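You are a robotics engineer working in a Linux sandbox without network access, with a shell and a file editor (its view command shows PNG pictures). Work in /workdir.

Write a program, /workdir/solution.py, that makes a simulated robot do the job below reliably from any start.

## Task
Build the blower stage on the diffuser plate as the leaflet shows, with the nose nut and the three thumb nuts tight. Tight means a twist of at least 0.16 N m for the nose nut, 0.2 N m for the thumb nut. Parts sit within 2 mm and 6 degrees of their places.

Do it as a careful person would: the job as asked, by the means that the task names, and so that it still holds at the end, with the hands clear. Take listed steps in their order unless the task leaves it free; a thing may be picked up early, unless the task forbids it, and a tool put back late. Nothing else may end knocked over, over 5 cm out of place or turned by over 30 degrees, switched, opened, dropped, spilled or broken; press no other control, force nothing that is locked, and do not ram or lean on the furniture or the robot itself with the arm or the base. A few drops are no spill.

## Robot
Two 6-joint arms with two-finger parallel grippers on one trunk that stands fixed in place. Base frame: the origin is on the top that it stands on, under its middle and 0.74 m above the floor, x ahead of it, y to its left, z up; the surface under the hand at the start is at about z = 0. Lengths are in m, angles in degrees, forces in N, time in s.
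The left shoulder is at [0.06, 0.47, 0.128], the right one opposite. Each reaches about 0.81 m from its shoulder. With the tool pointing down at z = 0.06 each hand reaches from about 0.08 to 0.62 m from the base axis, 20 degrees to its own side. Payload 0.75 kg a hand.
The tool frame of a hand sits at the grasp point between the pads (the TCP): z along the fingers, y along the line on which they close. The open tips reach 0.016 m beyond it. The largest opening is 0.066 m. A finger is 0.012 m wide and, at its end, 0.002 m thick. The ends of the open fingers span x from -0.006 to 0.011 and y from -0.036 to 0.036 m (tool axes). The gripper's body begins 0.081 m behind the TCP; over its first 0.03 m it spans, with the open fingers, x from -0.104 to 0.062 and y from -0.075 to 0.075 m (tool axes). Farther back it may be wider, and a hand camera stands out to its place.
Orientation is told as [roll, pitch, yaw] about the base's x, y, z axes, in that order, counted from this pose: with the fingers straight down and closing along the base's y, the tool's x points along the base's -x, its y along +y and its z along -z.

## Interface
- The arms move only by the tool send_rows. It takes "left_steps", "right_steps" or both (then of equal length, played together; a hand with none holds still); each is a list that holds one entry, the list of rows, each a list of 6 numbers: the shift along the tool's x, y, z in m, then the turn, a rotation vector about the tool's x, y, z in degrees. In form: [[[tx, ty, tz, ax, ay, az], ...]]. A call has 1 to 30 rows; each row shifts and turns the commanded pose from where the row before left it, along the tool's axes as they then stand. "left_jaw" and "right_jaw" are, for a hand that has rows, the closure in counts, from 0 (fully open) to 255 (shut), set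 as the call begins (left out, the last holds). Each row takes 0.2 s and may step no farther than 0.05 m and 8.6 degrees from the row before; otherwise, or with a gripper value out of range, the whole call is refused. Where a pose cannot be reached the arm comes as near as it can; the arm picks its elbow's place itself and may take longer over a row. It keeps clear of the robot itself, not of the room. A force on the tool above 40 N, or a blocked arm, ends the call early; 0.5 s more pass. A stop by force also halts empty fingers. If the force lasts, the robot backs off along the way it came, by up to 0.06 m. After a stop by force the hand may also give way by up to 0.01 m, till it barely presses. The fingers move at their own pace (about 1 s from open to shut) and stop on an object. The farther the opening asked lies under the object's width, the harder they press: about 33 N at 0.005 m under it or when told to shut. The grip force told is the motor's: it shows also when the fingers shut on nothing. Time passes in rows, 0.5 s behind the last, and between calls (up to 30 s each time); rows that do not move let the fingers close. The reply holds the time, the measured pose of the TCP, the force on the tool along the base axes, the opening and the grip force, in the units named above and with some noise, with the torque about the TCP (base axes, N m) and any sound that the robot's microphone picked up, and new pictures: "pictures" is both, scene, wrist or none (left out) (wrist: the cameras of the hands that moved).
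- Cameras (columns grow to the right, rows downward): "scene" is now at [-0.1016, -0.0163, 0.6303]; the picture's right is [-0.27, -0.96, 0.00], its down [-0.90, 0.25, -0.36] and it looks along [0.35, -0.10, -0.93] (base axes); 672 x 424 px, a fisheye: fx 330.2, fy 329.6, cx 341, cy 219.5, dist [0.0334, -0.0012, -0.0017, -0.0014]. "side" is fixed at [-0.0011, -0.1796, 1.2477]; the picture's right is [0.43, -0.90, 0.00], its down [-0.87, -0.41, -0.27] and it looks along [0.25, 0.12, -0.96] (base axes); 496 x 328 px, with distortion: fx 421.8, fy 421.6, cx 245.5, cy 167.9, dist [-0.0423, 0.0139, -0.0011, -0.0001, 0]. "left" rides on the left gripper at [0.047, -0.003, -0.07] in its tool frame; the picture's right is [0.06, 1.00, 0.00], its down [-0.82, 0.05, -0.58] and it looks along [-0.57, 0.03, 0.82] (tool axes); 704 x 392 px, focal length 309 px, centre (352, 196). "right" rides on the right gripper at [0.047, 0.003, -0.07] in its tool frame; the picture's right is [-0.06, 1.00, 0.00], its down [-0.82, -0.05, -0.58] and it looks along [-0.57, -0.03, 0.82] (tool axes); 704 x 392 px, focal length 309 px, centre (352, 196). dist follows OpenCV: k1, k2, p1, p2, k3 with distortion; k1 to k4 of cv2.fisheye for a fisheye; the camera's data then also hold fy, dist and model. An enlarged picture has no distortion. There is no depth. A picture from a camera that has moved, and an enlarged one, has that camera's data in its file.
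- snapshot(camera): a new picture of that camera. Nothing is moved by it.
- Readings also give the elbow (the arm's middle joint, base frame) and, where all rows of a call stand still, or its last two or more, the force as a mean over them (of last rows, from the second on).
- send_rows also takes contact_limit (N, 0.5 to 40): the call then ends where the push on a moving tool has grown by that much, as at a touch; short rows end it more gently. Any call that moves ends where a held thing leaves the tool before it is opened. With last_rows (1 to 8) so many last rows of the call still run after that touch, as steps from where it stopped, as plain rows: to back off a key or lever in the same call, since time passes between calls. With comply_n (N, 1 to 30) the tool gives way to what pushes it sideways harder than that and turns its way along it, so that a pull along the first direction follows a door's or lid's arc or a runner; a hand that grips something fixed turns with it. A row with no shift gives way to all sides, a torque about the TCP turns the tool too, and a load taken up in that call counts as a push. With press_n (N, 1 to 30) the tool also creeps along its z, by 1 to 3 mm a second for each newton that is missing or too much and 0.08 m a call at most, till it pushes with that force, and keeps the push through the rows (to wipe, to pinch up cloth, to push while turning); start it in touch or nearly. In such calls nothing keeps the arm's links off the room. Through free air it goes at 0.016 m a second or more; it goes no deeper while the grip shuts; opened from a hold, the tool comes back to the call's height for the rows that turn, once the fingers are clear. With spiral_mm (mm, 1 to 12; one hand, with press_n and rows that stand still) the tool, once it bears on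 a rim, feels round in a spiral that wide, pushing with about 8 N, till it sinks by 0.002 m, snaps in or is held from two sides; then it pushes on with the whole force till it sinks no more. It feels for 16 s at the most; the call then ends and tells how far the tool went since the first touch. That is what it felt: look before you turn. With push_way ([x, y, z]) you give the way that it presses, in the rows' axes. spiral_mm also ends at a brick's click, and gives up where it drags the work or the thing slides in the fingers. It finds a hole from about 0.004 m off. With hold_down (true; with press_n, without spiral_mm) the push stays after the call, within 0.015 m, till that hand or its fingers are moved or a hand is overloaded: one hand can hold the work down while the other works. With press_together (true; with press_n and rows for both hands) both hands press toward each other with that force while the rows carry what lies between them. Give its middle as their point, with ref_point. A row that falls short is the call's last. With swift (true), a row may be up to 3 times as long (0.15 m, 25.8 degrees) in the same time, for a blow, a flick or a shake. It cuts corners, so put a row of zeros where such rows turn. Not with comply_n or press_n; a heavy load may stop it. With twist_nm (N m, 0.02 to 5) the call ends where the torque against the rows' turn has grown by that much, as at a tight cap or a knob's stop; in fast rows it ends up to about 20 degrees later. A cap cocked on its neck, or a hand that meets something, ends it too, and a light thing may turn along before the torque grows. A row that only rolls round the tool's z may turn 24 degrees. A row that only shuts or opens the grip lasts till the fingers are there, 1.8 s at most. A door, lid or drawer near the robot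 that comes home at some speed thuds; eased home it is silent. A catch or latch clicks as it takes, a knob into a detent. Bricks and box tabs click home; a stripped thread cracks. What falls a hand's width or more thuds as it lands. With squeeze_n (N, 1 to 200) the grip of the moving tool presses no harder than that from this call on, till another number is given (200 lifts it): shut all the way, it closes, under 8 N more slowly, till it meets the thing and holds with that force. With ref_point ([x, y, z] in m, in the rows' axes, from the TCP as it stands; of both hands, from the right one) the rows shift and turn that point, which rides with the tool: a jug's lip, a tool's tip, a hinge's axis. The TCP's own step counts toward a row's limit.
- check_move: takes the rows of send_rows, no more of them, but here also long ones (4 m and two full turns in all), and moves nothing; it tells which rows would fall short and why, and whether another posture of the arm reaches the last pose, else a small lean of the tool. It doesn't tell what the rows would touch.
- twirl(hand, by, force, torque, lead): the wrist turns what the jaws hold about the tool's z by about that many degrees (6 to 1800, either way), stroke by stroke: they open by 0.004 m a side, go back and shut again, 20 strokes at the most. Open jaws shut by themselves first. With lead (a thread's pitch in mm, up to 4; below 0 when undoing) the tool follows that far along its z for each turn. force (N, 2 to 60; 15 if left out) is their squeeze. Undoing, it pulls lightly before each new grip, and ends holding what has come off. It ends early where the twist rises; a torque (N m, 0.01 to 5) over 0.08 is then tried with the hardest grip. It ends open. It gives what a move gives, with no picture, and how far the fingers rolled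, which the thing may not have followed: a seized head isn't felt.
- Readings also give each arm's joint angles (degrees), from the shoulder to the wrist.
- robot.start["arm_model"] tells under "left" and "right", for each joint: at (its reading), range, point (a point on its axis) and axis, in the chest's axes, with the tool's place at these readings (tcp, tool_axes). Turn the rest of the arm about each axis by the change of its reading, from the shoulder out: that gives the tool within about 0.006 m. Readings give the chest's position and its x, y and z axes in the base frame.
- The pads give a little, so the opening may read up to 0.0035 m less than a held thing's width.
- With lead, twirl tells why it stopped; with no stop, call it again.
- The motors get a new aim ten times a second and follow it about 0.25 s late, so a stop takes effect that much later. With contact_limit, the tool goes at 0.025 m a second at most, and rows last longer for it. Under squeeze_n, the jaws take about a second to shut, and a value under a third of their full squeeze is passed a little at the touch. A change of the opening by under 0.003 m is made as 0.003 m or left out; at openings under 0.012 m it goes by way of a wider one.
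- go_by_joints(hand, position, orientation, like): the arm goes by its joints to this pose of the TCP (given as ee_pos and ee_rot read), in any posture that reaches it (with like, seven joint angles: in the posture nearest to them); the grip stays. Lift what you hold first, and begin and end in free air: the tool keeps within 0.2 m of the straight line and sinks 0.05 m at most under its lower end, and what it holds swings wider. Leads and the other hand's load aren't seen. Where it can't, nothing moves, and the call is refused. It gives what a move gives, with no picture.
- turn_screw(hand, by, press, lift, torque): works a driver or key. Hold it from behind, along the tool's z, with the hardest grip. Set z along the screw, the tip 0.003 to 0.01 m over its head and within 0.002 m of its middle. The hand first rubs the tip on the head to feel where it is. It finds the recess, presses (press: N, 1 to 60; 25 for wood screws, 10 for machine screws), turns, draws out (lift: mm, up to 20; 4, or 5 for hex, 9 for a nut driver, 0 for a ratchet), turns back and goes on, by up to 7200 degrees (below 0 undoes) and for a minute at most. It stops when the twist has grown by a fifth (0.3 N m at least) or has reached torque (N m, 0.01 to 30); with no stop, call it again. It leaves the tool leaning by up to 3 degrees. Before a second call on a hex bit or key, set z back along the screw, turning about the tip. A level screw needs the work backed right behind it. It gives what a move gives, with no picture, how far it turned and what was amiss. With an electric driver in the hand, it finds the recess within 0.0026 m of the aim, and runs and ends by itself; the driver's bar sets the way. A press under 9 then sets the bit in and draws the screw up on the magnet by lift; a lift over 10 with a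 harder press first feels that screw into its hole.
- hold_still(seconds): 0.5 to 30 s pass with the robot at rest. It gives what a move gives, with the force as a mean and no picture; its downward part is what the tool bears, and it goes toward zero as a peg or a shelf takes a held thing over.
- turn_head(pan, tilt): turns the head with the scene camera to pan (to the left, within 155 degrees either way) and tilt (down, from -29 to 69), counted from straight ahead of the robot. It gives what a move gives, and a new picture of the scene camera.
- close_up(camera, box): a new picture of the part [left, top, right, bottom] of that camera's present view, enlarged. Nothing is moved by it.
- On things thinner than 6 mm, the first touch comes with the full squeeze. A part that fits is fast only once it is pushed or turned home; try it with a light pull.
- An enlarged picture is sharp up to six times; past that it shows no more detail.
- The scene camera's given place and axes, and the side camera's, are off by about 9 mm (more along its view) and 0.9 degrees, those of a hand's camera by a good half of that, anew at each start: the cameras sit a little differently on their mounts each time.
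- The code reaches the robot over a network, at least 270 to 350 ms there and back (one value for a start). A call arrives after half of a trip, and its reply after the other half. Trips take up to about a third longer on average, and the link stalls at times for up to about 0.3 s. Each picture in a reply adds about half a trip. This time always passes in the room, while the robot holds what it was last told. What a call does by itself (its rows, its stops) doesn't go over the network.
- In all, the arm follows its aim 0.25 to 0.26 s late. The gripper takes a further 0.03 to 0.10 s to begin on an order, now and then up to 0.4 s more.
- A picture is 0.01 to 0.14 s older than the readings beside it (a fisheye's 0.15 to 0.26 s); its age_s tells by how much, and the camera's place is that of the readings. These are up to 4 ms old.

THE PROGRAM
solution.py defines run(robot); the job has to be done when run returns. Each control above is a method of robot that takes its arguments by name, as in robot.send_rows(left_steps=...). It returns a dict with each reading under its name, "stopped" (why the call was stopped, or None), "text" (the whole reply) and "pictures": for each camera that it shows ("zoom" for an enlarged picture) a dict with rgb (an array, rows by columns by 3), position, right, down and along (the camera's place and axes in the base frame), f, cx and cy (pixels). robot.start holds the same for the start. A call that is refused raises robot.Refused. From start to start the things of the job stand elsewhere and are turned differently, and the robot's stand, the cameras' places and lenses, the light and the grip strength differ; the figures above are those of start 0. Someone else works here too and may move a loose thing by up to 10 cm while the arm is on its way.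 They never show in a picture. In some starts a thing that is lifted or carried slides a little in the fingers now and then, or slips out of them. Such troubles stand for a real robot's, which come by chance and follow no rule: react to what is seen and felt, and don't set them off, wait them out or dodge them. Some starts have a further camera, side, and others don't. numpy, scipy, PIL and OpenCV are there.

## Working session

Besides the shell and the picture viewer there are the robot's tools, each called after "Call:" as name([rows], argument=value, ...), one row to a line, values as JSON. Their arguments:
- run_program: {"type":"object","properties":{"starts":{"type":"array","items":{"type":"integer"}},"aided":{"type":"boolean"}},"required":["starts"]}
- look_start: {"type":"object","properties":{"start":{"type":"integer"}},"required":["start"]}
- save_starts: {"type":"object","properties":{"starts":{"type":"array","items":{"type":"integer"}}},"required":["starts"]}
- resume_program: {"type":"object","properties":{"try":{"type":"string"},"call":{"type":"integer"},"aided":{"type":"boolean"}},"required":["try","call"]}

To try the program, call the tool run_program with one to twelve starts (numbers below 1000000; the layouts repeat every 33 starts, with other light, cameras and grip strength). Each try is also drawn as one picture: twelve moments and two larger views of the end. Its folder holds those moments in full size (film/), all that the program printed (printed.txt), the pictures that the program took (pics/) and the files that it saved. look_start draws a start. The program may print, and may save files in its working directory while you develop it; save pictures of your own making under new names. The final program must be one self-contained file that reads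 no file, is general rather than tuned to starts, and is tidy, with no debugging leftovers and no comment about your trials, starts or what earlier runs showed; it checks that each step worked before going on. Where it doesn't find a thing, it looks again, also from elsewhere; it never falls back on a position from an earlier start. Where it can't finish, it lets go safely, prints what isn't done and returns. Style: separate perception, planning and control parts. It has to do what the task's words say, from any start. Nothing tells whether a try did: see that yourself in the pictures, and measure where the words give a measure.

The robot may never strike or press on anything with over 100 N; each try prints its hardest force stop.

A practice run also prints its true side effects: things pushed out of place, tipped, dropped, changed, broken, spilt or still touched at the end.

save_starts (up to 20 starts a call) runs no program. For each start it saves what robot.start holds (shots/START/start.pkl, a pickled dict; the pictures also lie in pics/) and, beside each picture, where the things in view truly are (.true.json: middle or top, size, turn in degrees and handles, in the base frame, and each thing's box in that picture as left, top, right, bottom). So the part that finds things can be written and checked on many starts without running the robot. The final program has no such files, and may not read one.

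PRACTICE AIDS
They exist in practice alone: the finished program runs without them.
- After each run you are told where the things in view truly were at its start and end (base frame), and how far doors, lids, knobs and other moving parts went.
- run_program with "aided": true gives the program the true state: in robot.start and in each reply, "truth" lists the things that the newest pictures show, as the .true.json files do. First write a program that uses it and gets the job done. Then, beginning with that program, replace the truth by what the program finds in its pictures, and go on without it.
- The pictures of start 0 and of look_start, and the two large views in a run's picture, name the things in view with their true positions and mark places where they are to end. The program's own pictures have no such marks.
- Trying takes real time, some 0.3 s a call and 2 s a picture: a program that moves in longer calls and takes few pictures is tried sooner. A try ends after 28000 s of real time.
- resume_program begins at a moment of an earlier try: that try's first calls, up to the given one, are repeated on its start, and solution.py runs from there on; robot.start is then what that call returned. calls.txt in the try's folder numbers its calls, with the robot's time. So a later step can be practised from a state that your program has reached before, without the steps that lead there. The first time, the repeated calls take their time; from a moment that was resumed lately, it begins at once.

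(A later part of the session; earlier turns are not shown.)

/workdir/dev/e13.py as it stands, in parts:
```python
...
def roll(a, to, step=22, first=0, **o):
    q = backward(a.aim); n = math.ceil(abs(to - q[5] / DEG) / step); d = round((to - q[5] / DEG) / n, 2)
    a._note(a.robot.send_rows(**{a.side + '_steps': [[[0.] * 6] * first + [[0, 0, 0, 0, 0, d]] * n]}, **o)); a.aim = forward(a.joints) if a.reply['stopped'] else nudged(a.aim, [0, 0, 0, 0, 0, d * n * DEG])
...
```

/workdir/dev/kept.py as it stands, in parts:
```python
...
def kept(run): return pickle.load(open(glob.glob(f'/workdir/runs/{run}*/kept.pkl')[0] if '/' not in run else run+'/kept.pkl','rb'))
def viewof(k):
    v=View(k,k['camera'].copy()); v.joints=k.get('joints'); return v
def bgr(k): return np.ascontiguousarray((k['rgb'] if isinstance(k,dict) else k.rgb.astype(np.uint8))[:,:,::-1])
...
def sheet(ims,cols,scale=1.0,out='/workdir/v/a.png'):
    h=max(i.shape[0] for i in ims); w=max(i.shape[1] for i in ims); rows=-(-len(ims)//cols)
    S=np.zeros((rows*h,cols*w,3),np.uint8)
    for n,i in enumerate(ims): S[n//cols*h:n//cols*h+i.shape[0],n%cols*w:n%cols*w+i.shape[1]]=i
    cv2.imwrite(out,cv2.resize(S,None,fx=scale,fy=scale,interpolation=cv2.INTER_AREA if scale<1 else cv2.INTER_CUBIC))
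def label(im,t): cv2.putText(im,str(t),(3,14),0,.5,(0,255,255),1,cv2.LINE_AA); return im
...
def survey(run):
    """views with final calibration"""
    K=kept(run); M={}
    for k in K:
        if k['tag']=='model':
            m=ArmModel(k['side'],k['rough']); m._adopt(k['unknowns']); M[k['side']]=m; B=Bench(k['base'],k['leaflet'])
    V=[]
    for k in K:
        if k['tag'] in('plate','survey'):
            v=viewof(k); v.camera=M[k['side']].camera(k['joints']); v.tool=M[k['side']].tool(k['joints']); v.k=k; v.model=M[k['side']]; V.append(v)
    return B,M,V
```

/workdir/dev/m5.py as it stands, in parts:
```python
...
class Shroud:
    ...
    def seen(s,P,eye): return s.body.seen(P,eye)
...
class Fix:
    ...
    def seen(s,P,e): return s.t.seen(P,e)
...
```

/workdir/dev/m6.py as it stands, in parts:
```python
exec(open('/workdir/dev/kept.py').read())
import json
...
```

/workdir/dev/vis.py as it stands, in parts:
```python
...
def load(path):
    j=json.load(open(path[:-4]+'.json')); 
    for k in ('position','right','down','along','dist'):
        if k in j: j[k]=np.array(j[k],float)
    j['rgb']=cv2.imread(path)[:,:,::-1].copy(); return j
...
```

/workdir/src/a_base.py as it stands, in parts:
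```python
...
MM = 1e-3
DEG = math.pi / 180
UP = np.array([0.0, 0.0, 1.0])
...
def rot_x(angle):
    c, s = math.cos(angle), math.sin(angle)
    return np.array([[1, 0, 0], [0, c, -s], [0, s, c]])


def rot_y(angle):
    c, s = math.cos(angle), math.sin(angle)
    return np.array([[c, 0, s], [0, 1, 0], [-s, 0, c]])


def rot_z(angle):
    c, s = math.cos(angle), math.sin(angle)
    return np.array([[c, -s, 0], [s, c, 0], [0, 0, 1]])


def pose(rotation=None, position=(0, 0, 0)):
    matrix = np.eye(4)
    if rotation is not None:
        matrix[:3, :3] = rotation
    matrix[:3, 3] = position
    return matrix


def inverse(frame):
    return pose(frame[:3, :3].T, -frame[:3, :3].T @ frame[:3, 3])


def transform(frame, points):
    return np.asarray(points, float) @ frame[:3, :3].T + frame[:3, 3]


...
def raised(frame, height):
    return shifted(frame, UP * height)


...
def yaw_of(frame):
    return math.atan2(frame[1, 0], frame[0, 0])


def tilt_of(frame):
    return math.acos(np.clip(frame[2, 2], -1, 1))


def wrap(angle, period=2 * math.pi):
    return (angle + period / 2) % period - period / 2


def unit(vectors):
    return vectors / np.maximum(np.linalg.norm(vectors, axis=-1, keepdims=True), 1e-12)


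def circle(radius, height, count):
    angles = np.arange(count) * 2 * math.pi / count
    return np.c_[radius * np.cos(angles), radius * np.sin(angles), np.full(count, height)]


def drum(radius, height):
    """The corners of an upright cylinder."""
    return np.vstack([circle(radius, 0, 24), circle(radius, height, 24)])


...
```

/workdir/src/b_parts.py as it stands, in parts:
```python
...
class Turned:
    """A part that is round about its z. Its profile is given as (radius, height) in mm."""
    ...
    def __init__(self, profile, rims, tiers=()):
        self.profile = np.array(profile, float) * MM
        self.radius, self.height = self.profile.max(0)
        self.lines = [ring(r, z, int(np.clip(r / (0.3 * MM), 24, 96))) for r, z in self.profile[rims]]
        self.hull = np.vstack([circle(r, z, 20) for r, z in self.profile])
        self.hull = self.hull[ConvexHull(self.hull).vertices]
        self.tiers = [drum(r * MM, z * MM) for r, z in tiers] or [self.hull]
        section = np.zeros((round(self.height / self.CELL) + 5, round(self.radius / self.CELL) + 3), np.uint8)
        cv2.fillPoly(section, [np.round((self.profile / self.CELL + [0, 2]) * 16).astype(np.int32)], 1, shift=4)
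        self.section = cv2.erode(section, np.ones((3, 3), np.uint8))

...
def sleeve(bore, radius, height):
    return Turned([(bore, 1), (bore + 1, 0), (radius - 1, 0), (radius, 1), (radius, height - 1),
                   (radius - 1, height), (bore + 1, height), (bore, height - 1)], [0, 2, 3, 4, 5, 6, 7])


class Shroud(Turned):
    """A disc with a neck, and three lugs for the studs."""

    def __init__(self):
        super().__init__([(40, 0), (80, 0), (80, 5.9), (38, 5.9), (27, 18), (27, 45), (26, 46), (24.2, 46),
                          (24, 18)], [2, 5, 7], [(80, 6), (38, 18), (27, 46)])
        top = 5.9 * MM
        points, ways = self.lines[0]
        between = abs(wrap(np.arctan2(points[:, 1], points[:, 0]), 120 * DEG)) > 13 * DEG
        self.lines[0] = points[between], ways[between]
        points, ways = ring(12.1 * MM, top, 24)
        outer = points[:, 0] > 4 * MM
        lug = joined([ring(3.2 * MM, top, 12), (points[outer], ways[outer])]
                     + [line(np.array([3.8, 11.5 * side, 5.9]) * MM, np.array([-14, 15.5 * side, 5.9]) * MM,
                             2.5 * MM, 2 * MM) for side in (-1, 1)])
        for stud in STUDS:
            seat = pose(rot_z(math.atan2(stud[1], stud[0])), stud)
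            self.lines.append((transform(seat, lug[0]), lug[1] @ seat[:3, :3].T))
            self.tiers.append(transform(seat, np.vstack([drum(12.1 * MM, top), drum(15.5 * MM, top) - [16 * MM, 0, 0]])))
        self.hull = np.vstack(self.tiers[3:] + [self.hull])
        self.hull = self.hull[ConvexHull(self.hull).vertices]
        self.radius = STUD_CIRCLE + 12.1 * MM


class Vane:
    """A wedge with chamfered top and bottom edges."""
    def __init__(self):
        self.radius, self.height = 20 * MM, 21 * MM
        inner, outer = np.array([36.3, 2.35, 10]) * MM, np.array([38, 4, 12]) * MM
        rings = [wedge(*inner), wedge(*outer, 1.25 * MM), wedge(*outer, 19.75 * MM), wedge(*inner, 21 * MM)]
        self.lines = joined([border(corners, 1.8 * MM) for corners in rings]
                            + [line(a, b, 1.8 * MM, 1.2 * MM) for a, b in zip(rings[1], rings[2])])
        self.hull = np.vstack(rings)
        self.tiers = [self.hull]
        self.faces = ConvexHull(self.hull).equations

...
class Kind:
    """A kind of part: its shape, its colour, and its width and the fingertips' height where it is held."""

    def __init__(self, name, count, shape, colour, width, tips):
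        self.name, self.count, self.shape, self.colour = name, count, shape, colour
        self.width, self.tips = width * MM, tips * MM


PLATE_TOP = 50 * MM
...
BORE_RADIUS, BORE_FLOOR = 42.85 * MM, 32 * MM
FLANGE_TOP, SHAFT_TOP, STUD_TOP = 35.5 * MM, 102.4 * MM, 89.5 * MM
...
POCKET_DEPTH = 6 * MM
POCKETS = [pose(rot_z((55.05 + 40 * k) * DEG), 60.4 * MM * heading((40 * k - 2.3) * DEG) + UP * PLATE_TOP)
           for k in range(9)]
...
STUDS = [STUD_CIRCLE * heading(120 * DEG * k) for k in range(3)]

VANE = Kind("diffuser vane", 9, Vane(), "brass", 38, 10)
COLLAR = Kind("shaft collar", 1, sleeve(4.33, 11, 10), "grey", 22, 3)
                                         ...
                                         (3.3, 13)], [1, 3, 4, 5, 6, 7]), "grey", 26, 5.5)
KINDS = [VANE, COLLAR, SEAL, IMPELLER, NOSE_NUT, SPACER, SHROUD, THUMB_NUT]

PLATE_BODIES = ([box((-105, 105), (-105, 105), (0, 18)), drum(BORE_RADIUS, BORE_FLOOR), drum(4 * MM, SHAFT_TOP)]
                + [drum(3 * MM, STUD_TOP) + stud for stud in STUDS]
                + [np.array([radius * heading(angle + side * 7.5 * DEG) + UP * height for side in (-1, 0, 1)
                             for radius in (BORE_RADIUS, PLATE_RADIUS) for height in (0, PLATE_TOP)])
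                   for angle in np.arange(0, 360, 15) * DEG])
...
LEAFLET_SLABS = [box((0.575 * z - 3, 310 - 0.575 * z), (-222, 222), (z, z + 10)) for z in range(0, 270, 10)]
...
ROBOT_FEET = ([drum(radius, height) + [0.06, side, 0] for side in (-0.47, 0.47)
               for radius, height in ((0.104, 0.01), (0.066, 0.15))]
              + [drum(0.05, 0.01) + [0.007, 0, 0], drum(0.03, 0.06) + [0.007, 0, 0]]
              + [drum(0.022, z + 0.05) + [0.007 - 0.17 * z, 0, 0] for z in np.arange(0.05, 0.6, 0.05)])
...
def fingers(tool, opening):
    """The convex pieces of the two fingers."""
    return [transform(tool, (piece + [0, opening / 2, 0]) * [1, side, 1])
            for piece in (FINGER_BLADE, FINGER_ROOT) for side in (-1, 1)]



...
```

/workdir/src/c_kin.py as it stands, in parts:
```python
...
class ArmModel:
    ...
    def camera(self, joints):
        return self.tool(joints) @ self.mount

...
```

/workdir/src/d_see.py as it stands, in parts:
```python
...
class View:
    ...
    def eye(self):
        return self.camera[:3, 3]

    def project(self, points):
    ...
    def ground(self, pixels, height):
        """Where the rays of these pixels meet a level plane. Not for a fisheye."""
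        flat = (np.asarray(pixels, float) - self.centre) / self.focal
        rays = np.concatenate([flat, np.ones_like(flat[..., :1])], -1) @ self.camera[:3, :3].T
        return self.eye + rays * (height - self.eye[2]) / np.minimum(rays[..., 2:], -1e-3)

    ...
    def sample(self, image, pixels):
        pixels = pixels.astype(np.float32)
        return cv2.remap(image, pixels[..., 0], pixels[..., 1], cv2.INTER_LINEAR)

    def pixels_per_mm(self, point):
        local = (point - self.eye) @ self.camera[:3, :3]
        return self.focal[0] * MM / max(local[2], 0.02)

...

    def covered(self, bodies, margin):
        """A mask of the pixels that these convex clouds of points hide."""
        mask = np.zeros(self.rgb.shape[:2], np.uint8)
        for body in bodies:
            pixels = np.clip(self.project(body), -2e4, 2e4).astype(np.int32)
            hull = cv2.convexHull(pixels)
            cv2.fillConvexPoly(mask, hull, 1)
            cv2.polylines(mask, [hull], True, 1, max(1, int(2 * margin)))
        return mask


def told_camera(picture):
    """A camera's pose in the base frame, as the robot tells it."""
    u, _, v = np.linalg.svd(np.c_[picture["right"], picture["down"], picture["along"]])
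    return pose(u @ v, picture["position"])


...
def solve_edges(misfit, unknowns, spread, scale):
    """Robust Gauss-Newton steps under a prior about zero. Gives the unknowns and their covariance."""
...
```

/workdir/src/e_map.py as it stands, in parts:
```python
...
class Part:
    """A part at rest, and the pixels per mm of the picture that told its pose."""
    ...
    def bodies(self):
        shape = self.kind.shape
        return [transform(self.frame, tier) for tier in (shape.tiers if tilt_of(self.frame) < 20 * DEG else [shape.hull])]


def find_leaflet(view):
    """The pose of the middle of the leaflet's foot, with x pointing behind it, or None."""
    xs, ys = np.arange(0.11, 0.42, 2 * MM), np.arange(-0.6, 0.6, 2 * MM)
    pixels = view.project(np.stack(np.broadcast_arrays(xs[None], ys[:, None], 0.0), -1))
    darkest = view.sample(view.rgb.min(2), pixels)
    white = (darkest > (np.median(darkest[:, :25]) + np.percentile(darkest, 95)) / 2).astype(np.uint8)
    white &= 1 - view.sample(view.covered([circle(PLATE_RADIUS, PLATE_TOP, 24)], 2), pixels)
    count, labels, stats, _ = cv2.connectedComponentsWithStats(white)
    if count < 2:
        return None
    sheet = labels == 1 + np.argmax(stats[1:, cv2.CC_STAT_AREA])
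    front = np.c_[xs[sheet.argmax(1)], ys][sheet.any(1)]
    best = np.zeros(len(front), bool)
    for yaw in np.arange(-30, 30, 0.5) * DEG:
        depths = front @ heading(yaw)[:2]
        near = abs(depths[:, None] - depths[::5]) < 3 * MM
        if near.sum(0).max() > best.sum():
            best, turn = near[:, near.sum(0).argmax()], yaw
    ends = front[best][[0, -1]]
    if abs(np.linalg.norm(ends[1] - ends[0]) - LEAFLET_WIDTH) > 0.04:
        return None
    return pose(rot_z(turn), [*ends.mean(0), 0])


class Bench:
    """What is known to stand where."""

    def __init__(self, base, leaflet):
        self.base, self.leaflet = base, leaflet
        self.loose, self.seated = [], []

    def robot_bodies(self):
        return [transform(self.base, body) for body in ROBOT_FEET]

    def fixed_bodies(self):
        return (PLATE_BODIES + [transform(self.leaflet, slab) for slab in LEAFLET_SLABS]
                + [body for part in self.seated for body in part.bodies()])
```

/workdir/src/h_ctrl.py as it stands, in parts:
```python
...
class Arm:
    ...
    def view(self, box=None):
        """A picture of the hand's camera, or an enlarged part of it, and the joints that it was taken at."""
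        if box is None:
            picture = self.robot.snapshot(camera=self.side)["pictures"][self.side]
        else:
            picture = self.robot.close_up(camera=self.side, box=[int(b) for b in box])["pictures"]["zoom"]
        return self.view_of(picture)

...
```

View /workdir/v/a.png

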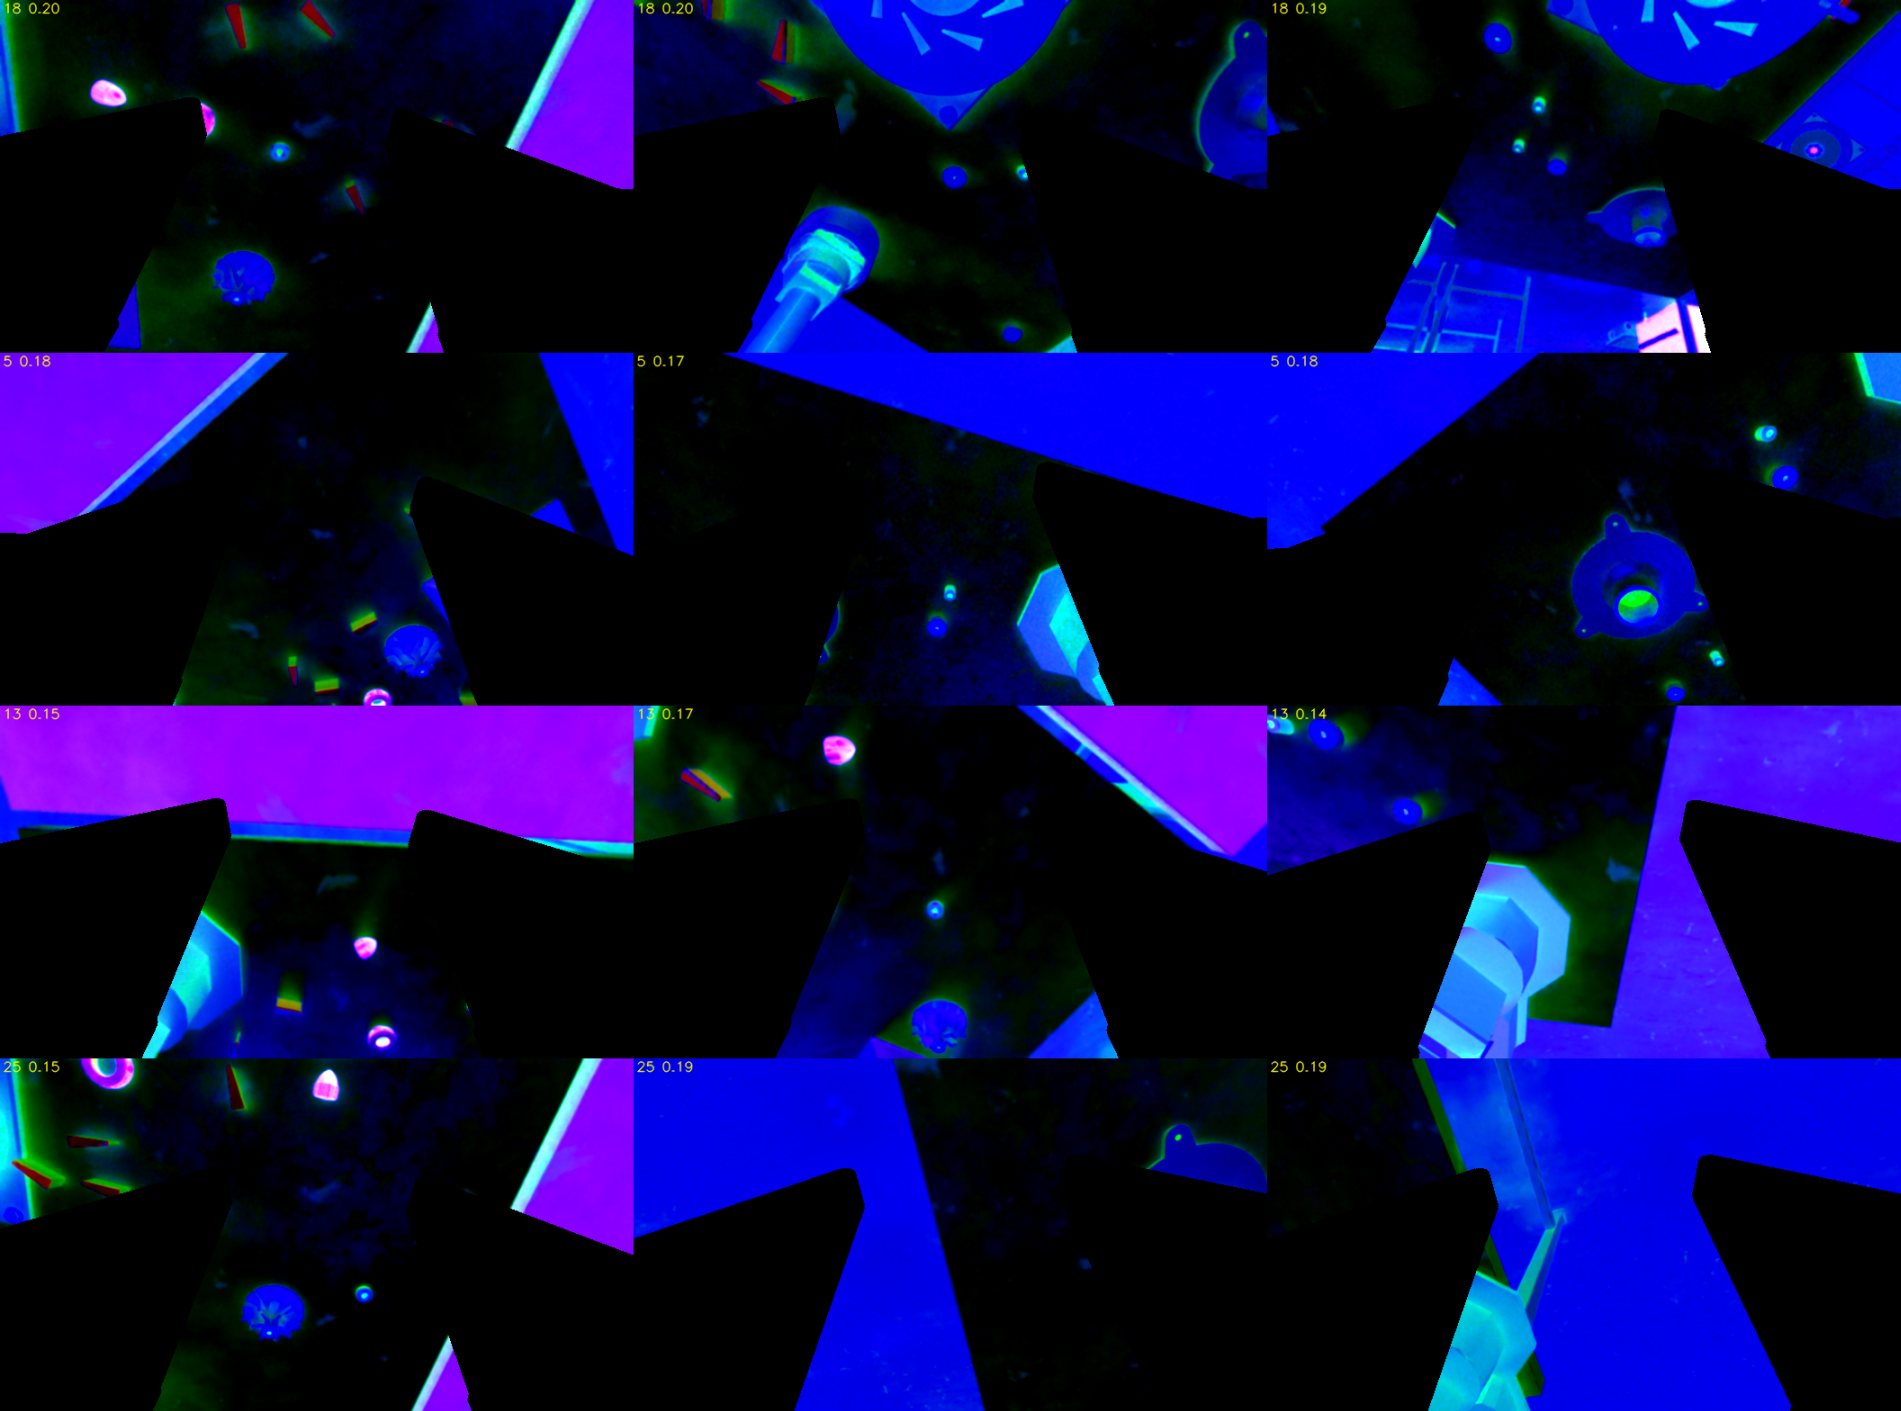

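```bash
cd /workdir && python3 - <<'E'
s=open('src/d_see.py').read()
a=s.index("    def covered(self, bodies, margin):"); b=s.index("def told_camera(")
s=s[:a]+'''    def covered(self, bodies, margin=0.0, slack=0.0):
        """A mask of the pixels that these convex clouds hide, with a margin in pixels and a slack in m."""
        mask = np.zeros(self.rgb.shape[:2], np.uint8)
        for body in bodies:
            depths = (body - self.eye) @ self.camera[:3, 2] - 0.012
            ahead, behind = depths > 0, depths <= 0
            if not ahead.any():
                continue
            shares = depths[ahead, None] / (depths[ahead, None] - depths[behind])
            cut = body[ahead, None] + (body[behind] - body[ahead, None]) * shares[..., None]
            hull = cv2.convexHull(np.round(self.project(np.vstack([body[ahead], *cut]))).astype(np.int32))
            rim = margin + slack * self.focal[0] / max(depths.mean(), 0.1)
            cv2.fillConvexPoly(mask, hull, 1)
            cv2.polylines(mask, [hull], True, 1, max(1, round(2 * rim)))
        return mask


'''+s[b:]
open('src/d_see.py','w').write(s)

s=open('src/b_parts.py').read()
s=s.replace('''    def __init__(self, name, count, shape, colour, width, tips):
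        self.name, self.count, self.shape, self.colour = name, count, shape, colour
        self.width, self.tips = width * MM, tips * MM
''','''    def __init__(self, name, shape, colour, width, tips, seats, entries, lying=None):
        self.name, self.shape, self.colour = name, shape, colour
        self.width, self.tips = width * MM, tips * MM
        self.seats, self.entries = seats, entries
        self.attitudes = [np.eye(4)]
        if lying is not None:
            self.attitudes.append(pose(lying, -UP * (shape.hull @ lying[2]).min()))
''')
s=s.replace('''"""A kind of part: its shape, its colour, and its width and the fingertips' height where it is held."""''','''"""A kind of part.

    Its width and the fingertips' height (in mm) tell where it is held. Its seats are where it belongs, its
    entries the heights at which it has to be in line on the way down, its attitudes the ways that it can rest.
    """''')
a=s.index("VANE = Kind("); b=s.index("KINDS = [")
s=s[:a]+'''COLLAR_TOP, HUB_TOP, SPACER_TOP, LUG_TOP = 45.7 * MM, 91.8 * MM, 66 * MM, 72 * MM
ON_ITS_SIDE = rot_y(90 * DEG)


def on_shaft(height):
    return [pose(None, UP * height)]


def on_studs(height):
    return [pose(None, stud + UP * height) for stud in STUDS]


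VANE = Kind("diffuser vane", Vane(), "brass", 38, 10, [raised(pocket, -POCKET_DEPTH) for pocket in POCKETS],
            [PLATE_TOP], rot_x(90 * DEG) @ rot_z(6 * DEG))
COLLAR = Kind("shaft collar", sleeve(4.33, 11, 10), "dark", 22, 3, on_shaft(FLANGE_TOP), [SHAFT_TOP])
SEAL = Kind("labyrinth seal", sleeve(12.33, 20.5, 12), "orange", 41, 4, on_shaft(BORE_FLOOR),
            [COLLAR_TOP, FLANGE_TOP])
IMPELLER = Kind("impeller", Impeller(), "bright", 18, 36, on_shaft(COLLAR_TOP), [SHAFT_TOP])
NOSE_NUT = Kind("nose nut", Turned([(4.2, 1), (5.2, 0), (10, 0), (11.35, 1.1), (11.35, 12), (10.8, 13.2), (10, 16.5),
                                    (8.2, 20), (5.3, 23.5), (2.7, 25.5), (0, 26.3), (0, 13), (4.2, 13)], range(5)),
                "red", 22, 3, on_shaft(HUB_TOP), [SHAFT_TOP], ON_ITS_SIDE)
SPACER = Kind("spacer sleeve", sleeve(3.35, 8, 16), "dark", 16, 5, on_studs(PLATE_TOP), [STUD_TOP], ON_ITS_SIDE)
SHROUD = Kind("inlet shroud", Shroud(), "blue", 54, 28, on_shaft(SPACER_TOP), [STUD_TOP])
THUMB_NUT = Kind("thumb nut", Turned([(3.3, 0), (8, 0), (8, 4), (13, 4), (13, 13), (12, 14), (4.35, 14), (3.3, 13)],
                                     [1, 3, 4, 5, 6, 7]), "bright", 26, 4.5, on_studs(LUG_TOP), [STUD_TOP])
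'''+s[b:]
s=s.replace("for r, z in self.profile[rims]]","for r, z in self.profile[list(rims)]]")
s=s.replace('''        self.tiers = [drum(r * MM, z * MM) for r, z in tiers] or [self.hull]
''','''        self.tiers = [drum(r * MM, z * MM) for r, z in tiers] or [self.hull]
        self.pieces = [self.hull]
''')
s=s.replace('''        self.tiers = [self.hull]
''','''        self.tiers = self.pieces = [self.hull]
''')
s=s.replace('''        self.hull = np.vstack(self.tiers[3:] + [self.hull])''','''        self.pieces = self.tiers[:1] + self.tiers[2:]
        self.hull = np.vstack(self.tiers[3:] + [self.hull])''')
s=s.replace('''class Shroud(Turned):''','''class Impeller(Turned):
    """A disc with a hub. Its blades count toward its outline only."""

    def __init__(self):
        super().__init__([(4.3, 0), (40, 0), (40, 4), (20, 8), (10, 22), (9, 32), (9, 45), (8, 46), (4.3, 46)],
                         [2, 6, 7, 8], [(41, 32), (9, 46)])
        self.pieces = [np.vstack([self.hull, circle(39 * MM, 14 * MM, 20), circle(22 * MM, 32 * MM, 20)])]


class Shroud(Turned):''')
open('src/b_parts.py','w').write(s)

s=open('src/e_map.py').read()
a=s.index("def find_leaflet(view):")
s=s[:a]+'''def greenness(logs):
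    return logs[..., 1] - 0.6 * logs[..., 0] - 0.4 * logs[..., 2]


def mat_coloured(logs):
    return (greenness(logs) > 0.09) & (logs.argmax(-1) == 1) & (abs(logs[..., 0] - logs[..., 2]) < 0.3)


def find_mat(view):
    """The outline of the mat that covers the bench, or None."""
    xs, ys = np.arange(-0.6, 0.7, 4 * MM), np.arange(-0.9, 0.9, 4 * MM)
    pixels = view.project(np.stack(np.broadcast_arrays(xs[None], ys[:, None], 0.0), -1))
    green = mat_coloured(np.log(view.sample(cv2.GaussianBlur(view.rgb, (0, 0), 1), pixels) + 6))
    green = cv2.morphologyEx(green.astype(np.uint8), cv2.MORPH_OPEN, np.ones((7, 7)))
    patches = [patch for patch in cv2.findContours(green, cv2.RETR_EXTERNAL, cv2.CHAIN_APPROX_SIMPLE)[0]
               if cv2.contourArea(patch) > 1500]
    if not patches:
        return None
    corners = cv2.boxPoints(cv2.minAreaRect(np.vstack(patches)))
    return np.c_[corners * 4 * MM + [xs[0], ys[0]], np.zeros(4)]


'''+s[a:s.index("class Bench:")]+'''def outside(view, pieces, frame, pixels):
    """How many pixels each of these lies outside of a shape's silhouette."""
    distances = []
    for piece in pieces:
        projected = view.project(transform(frame, piece))
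        corners = projected[cv2.convexHull(projected.astype(np.float32), returnPoints=False)[:, 0]]
        normals = unit(np.roll(corners, -1, 0) - corners)[:, ::-1] * [1, -1]
        distances.append((pixels @ normals.T - (corners * normals).sum(1)).max(1))
    return np.min(distances, 0)


def fit_silhouette(view, kind, attitude, outline, centre):
    """Lays a resting part over the outline of a patch. Gives its pose, and the misfit in pixels."""
    shape = kind.shape
    middle = transform(attitude, shape.pieces[0].mean(0))
    spot = view.ground(centre, middle[2]) * [1, 1, 0]

    def frame_of(values):
        return pose(rot_z(values[2]), spot + [values[0], values[1], 0]) @ pose(None, -middle * [1, 1, 0]) @ attitude

    def misfit(values):
        return outside(view, shape.pieces, frame_of(values), outline) - values[3]

    def cost(values):
        return math.sqrt(np.mean(np.minimum(misfit(values) ** 2, (2 * scale) ** 2)) + 0.3 * values[3] ** 2)

    scale = 1 + 0.02 * shape.radius / MM * view.pixels_per_mm(spot)
    period = 120 if kind is SHROUD else 360 if kind is VANE or tilt_of(attitude) > 0 else 1
    starts = sorted((np.array([0, 0, yaw * DEG, 0.0]) for yaw in range(0, period, 15)),
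                    key=lambda values: np.abs(misfit(values)).mean())
    fits = []
    for values in starts[:4]:
        spread = np.array([0.05, 0.05, 20 if period > 1 else 1e-4, 0.3])
        for width in (3 * scale, scale):
            values = solve_edges(misfit, values, spread, width)[0]
        fits.append(values)
    best = min(fits, key=cost)
    return frame_of(best), cost(best) / scale


def colour_masks(view, hidden):
    """Masks of the warm, the blue and the grey things on the mat, and how much lighter than the mat each pixel is."""
    logs = np.log(cv2.GaussianBlur(view.rgb, (0, 0), 0.7) + 6)
    mat = mat_coloured(logs) & (hidden == 0)
    if mat.sum() < 2000:
        return None
    logs -= np.median(logs[mat], 0)
    pale = -greenness(logs) / np.median(greenness(np.log(view.rgb[mat] + 6)))
    warm, blue = logs[..., 0] - logs[..., 2] > 0.42, logs[..., 2] - logs[..., 0] > 0.36
    return logs, {"warm": warm, "blue": blue, "grey": (pale > 0.62) & ~warm & ~blue}


def colour_name(family, logs):
    """What a patch of one of the three families is made of, told from its colours against the mat's."""
    if family == "warm":
        red, green, blue = np.median(logs, 0)
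        return "brass" if red - green < 0.5 else "orange" if green - blue > 0.2 else "red"
    if family == "grey":
        return "bright" if np.percentile(logs[:, 0], 70) > 0.15 else "dark"
    return family


def find_parts(view, hidden):
    """The parts that a picture shows on the mat, and a mask of all that is not mat."""
    masks = colour_masks(view, hidden)
    if masks is None:
        return [], np.ones_like(hidden)
    logs, masks = masks
    blind = np.pad(hidden[1:-1, 1:-1], 1, constant_values=1)
    found, taken = [], np.zeros_like(hidden)
    for family, mask in masks.items():
        mask = cv2.morphologyEx((mask & (blind == 0)).astype(np.uint8), cv2.MORPH_OPEN, np.ones((2, 2)))
        mask = cv2.morphologyEx(mask, cv2.MORPH_CLOSE, np.ones((3, 3)))
        fringe = cv2.dilate(blind, np.ones((5, 5)))
        for contour in cv2.findContours(mask, cv2.RETR_EXTERNAL, cv2.CHAIN_APPROX_NONE)[0]:
            hull = cv2.convexHull(contour)
            centre = contour[:, 0].mean(0)
            spot = view.ground(centre, 0.01)
            detail = view.pixels_per_mm(spot)
            if cv2.contourArea(hull) < 90 * detail ** 2 or cv2.contourArea(hull) < 25:
                continue
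            patch = cv2.fillPoly(np.zeros_like(mask), [contour if family == "blue" else hull], 1)
            taken |= patch
            blind = blind | cv2.dilate(patch, np.ones((3, 3)))
            outline = cv2.findContours(patch, cv2.RETR_EXTERNAL, cv2.CHAIN_APPROX_NONE)[0][0][:, 0]
            free = fringe[outline[:, 1], outline[:, 0]] == 0
            if free.mean() < (0.8 if family == "grey" else 0.65) or detail < 0.55 or unit(view.eye - spot)[2] < 0.5:
                continue
            colour = colour_name(family, logs[(patch & mask) > 0])
            outline = outline[free][::1 + free.sum() // 120].astype(float)
            fits = [(misfit * (1 if kind.colour == colour else 1.6) * (1.25 if index and kind is not NOSE_NUT else 1),
                     kind, frame)
                    for kind in KINDS if kind.colour == colour or family == "grey" and kind.colour in ("dark", "bright")
                    for index, attitude in enumerate(kind.attitudes)
                    if 0.15 < cv2.contourArea(hull) / (kind.shape.radius / MM * detail) ** 2 < 9
                    for frame, misfit in [fit_silhouette(view, kind, attitude, outline, centre)]]
            if fits:
                misfit, kind, frame = min(fits, key=lambda fit: fit[0])
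                part = Part(kind, frame, detail * free.mean() ** 3)
                part.misfit, part.free, part.fits = misfit, free.mean(), fits
                found.append(part)
    return found, taken


class Bench:
    """What is known to stand where."""

    def __init__(self, base, mat, leaflet):
        self.base, self.mat, self.leaflet = base, mat, leaflet
        self.loose, self.seated = [], []

    def robot_bodies(self):
        return [transform(self.base, body) for body in ROBOT_FEET]

    def fixed_bodies(self):
        return (PLATE_BODIES + [transform(self.leaflet, slab) for slab in LEAFLET_SLABS]
                + [body for part in self.seated for body in part.bodies()])

    def on_mat(self, points, margin):
        outline = self.mat[:, :2].astype(np.float32)
        return np.array([cv2.pointPolygonTest(outline, (x, y), True) > margin for x, y in points[:, :2]])

    def hidden(self, view, hand):
        """A mask of the pixels in which the mat can't be seen."""
        return (view.covered(hand, 5) | view.covered(self.fixed_bodies(), 1, 2 * MM)
                | view.covered(self.robot_bodies(), 1, 4 * MM) | (1 - view.covered([self.mat])))
'''
open('src/e_map.py','w').write(s)
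s=open('dev/kept.py').read()
s=s.replace("B=Bench(k['base'],k['leaflet'])","B=Bench(k['base'],find_mat(viewof(K[0])),k['leaflet'])")
s=s.replace("    V=[]\n    for k in K:\n        if k['tag'] in('plate'","    B.base=pose(rot_z(math.atan2(*(M['left'].base-M['right'].base)[:2,3]*[-1,1])),(M['left'].base+M['right'].base)[:3,3]*[.5,.5,0])@pose(None,[-.06,0,0])\n    V=[]\n    for k in K:\n        if k['tag'] in('plate'")
open('dev/kept.py','w').write(s)
E
cat > /tmp/a.py <<'E'
exec(open('/workdir/dev/kept.py').read())
import time
PL=pickle.load(open('dev/plates.pkl','rb')); st={}; odd=[]
for s in (5,13,18,25):
    B,M,V=survey(f'026_start{s}'); P=np.r_[np.round(np.array(PL[s][0])[:2],2),0]; T={}
    print(s,B.mat[:,:2].round(3).tolist(),inverse(B.base)[:3,3])
    for v in V:
        for t in v.k['truth']: T[tuple(t['centre'])]=t
    t0=time.time()
    for v in V:
        hid=B.hidden(v,fingers(v.tool,.066)); F,tk=find_parts(v,hid)
        for p in F:
            c=p.middle+P; t=min(T.values(),key=lambda t:np.linalg.norm(t['centre']-c)); d=np.linalg.norm((t['centre']-c)[:2])/MM
            ok=d<14 and t['name'].endswith(p.kind.name); dy=wrap(yaw_of(p.frame)-t['yaw']*DEG)/DEG if p.kind is VANE else 0
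            if ok and tilt_of(p.frame)<.1 or p.kind in(NOSE_NUT,THUMB_NUT): st.setdefault(p.kind.name,[]).append((p.misfit,d if ok else 0,abs(wrap(dy,180)),abs(dy)>90))
            if not(ok and tilt_of(p.frame)<.1 or p.kind in(NOSE_NUT,THUMB_NUT)) or p.misfit>.8 or abs(wrap(dy,180))>10:
                im=bgr(v).copy(); im[hid>0]//=2
                for pc in p.kind.shape.pieces: cv2.polylines(im,[cv2.convexHull((v.project(transform(p.frame,pc))*16).astype(np.int32))],True,(0,0,255),1,cv2.LINE_AA,4)
                u=v.project(p.middle); r=int(max(25,p.kind.shape.radius/MM*1.3*v.pixels_per_mm(p.middle)))
                odd.append(label(cv2.resize(cv2.getRectSubPix(im,(2*r,2*r),tuple(u)),(200,200)),f'{p.kind.name[:8]} {p.misfit:.2f} {p.free:.2f} {tilt_of(p.frame)/DEG:.0f}'))
    print((time.time()-t0)/len(V))
for n,e in st.items(): print(n,len(e),np.percentile(np.array(e,float),[50,90,100],axis=0).T.round(2).tolist(),np.mean(e,0)[3])
print(len(odd)); sheet(odd[:54],9)
E
python3 /tmp/a.py
```

```text
5 [[-0.388, -0.644], [0.456, -0.644], [0.456, 0.648], [-0.388, 0.648]] [0.312 0.001 0.   ]
0.08324648783757137
13 [[-0.388, -0.648], [0.464, -0.648], [0.464, 0.648], [-0.388, 0.648]] [ 0.31  -0.001  0.   ]
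0.07636360021737906
18 [[-0.388, -0.648], [0.468, -0.648], [0.468, 0.652], [-0.388, 0.652]] [0.31  0.101 0.   ]
0.07546669703263503
25 [[-0.388, 0.652], [-0.388, -0.648], [0.468, -0.648], [0.468, 0.652]] [0.311 0.103 0.   ]
0.08507979833162747
diffuser vane 135 [[0.35, 0.59, 1.74], [2.47, 5.32, 11.58], [0.72, 2.59, 28.19], [0.0, 0.0, 1.0]] 0.007407407407407408
inlet shroud 8 [[0.93, 1.42, 1.62], [12.88, 13.42, 13.89], [0.0, 0.0, 0.0], [0.0, 0.0, 0.0]] 0.0
thumb nut 43 [[1.13, 1.38, 1.58], [0.0, 0.0, 0.0], [0.0, 0.0, 0.0], [0.0, 0.0, 0.0]] 0.0
labyrinth seal 15 [[0.43, 0.62, 1.34], [2.22, 3.75, 4.37], [0.0, 0.0, 0.0], [0.0, 0.0, 0.0]] 0.0
nose nut 18 [[0.4, 1.01, 1.13], [0.0, 0.0, 0.0], [0.0, 0.0, 0.0], [0.0, 0.0, 0.0]] 0.0
impeller 6 [[0.43, 0.58, 0.65], [3.75, 5.42, 5.87], [0.0, 0.0, 0.0], [0.0, 0.0, 0.0]] 0.0
spacer sleeve 32 [[1.26, 1.4, 1.44], [5.05, 11.76, 12.99], [0.0, 0.0, 0.0], [0.0, 0.0, 0.0]] 0.0
shaft collar 2 [[0.94, 1.07, 1.11], [0.52, 0.66, 0.69], [0.0, 0.0, 0.0], [0.0, 0.0, 0.0]] 0.0
122
```

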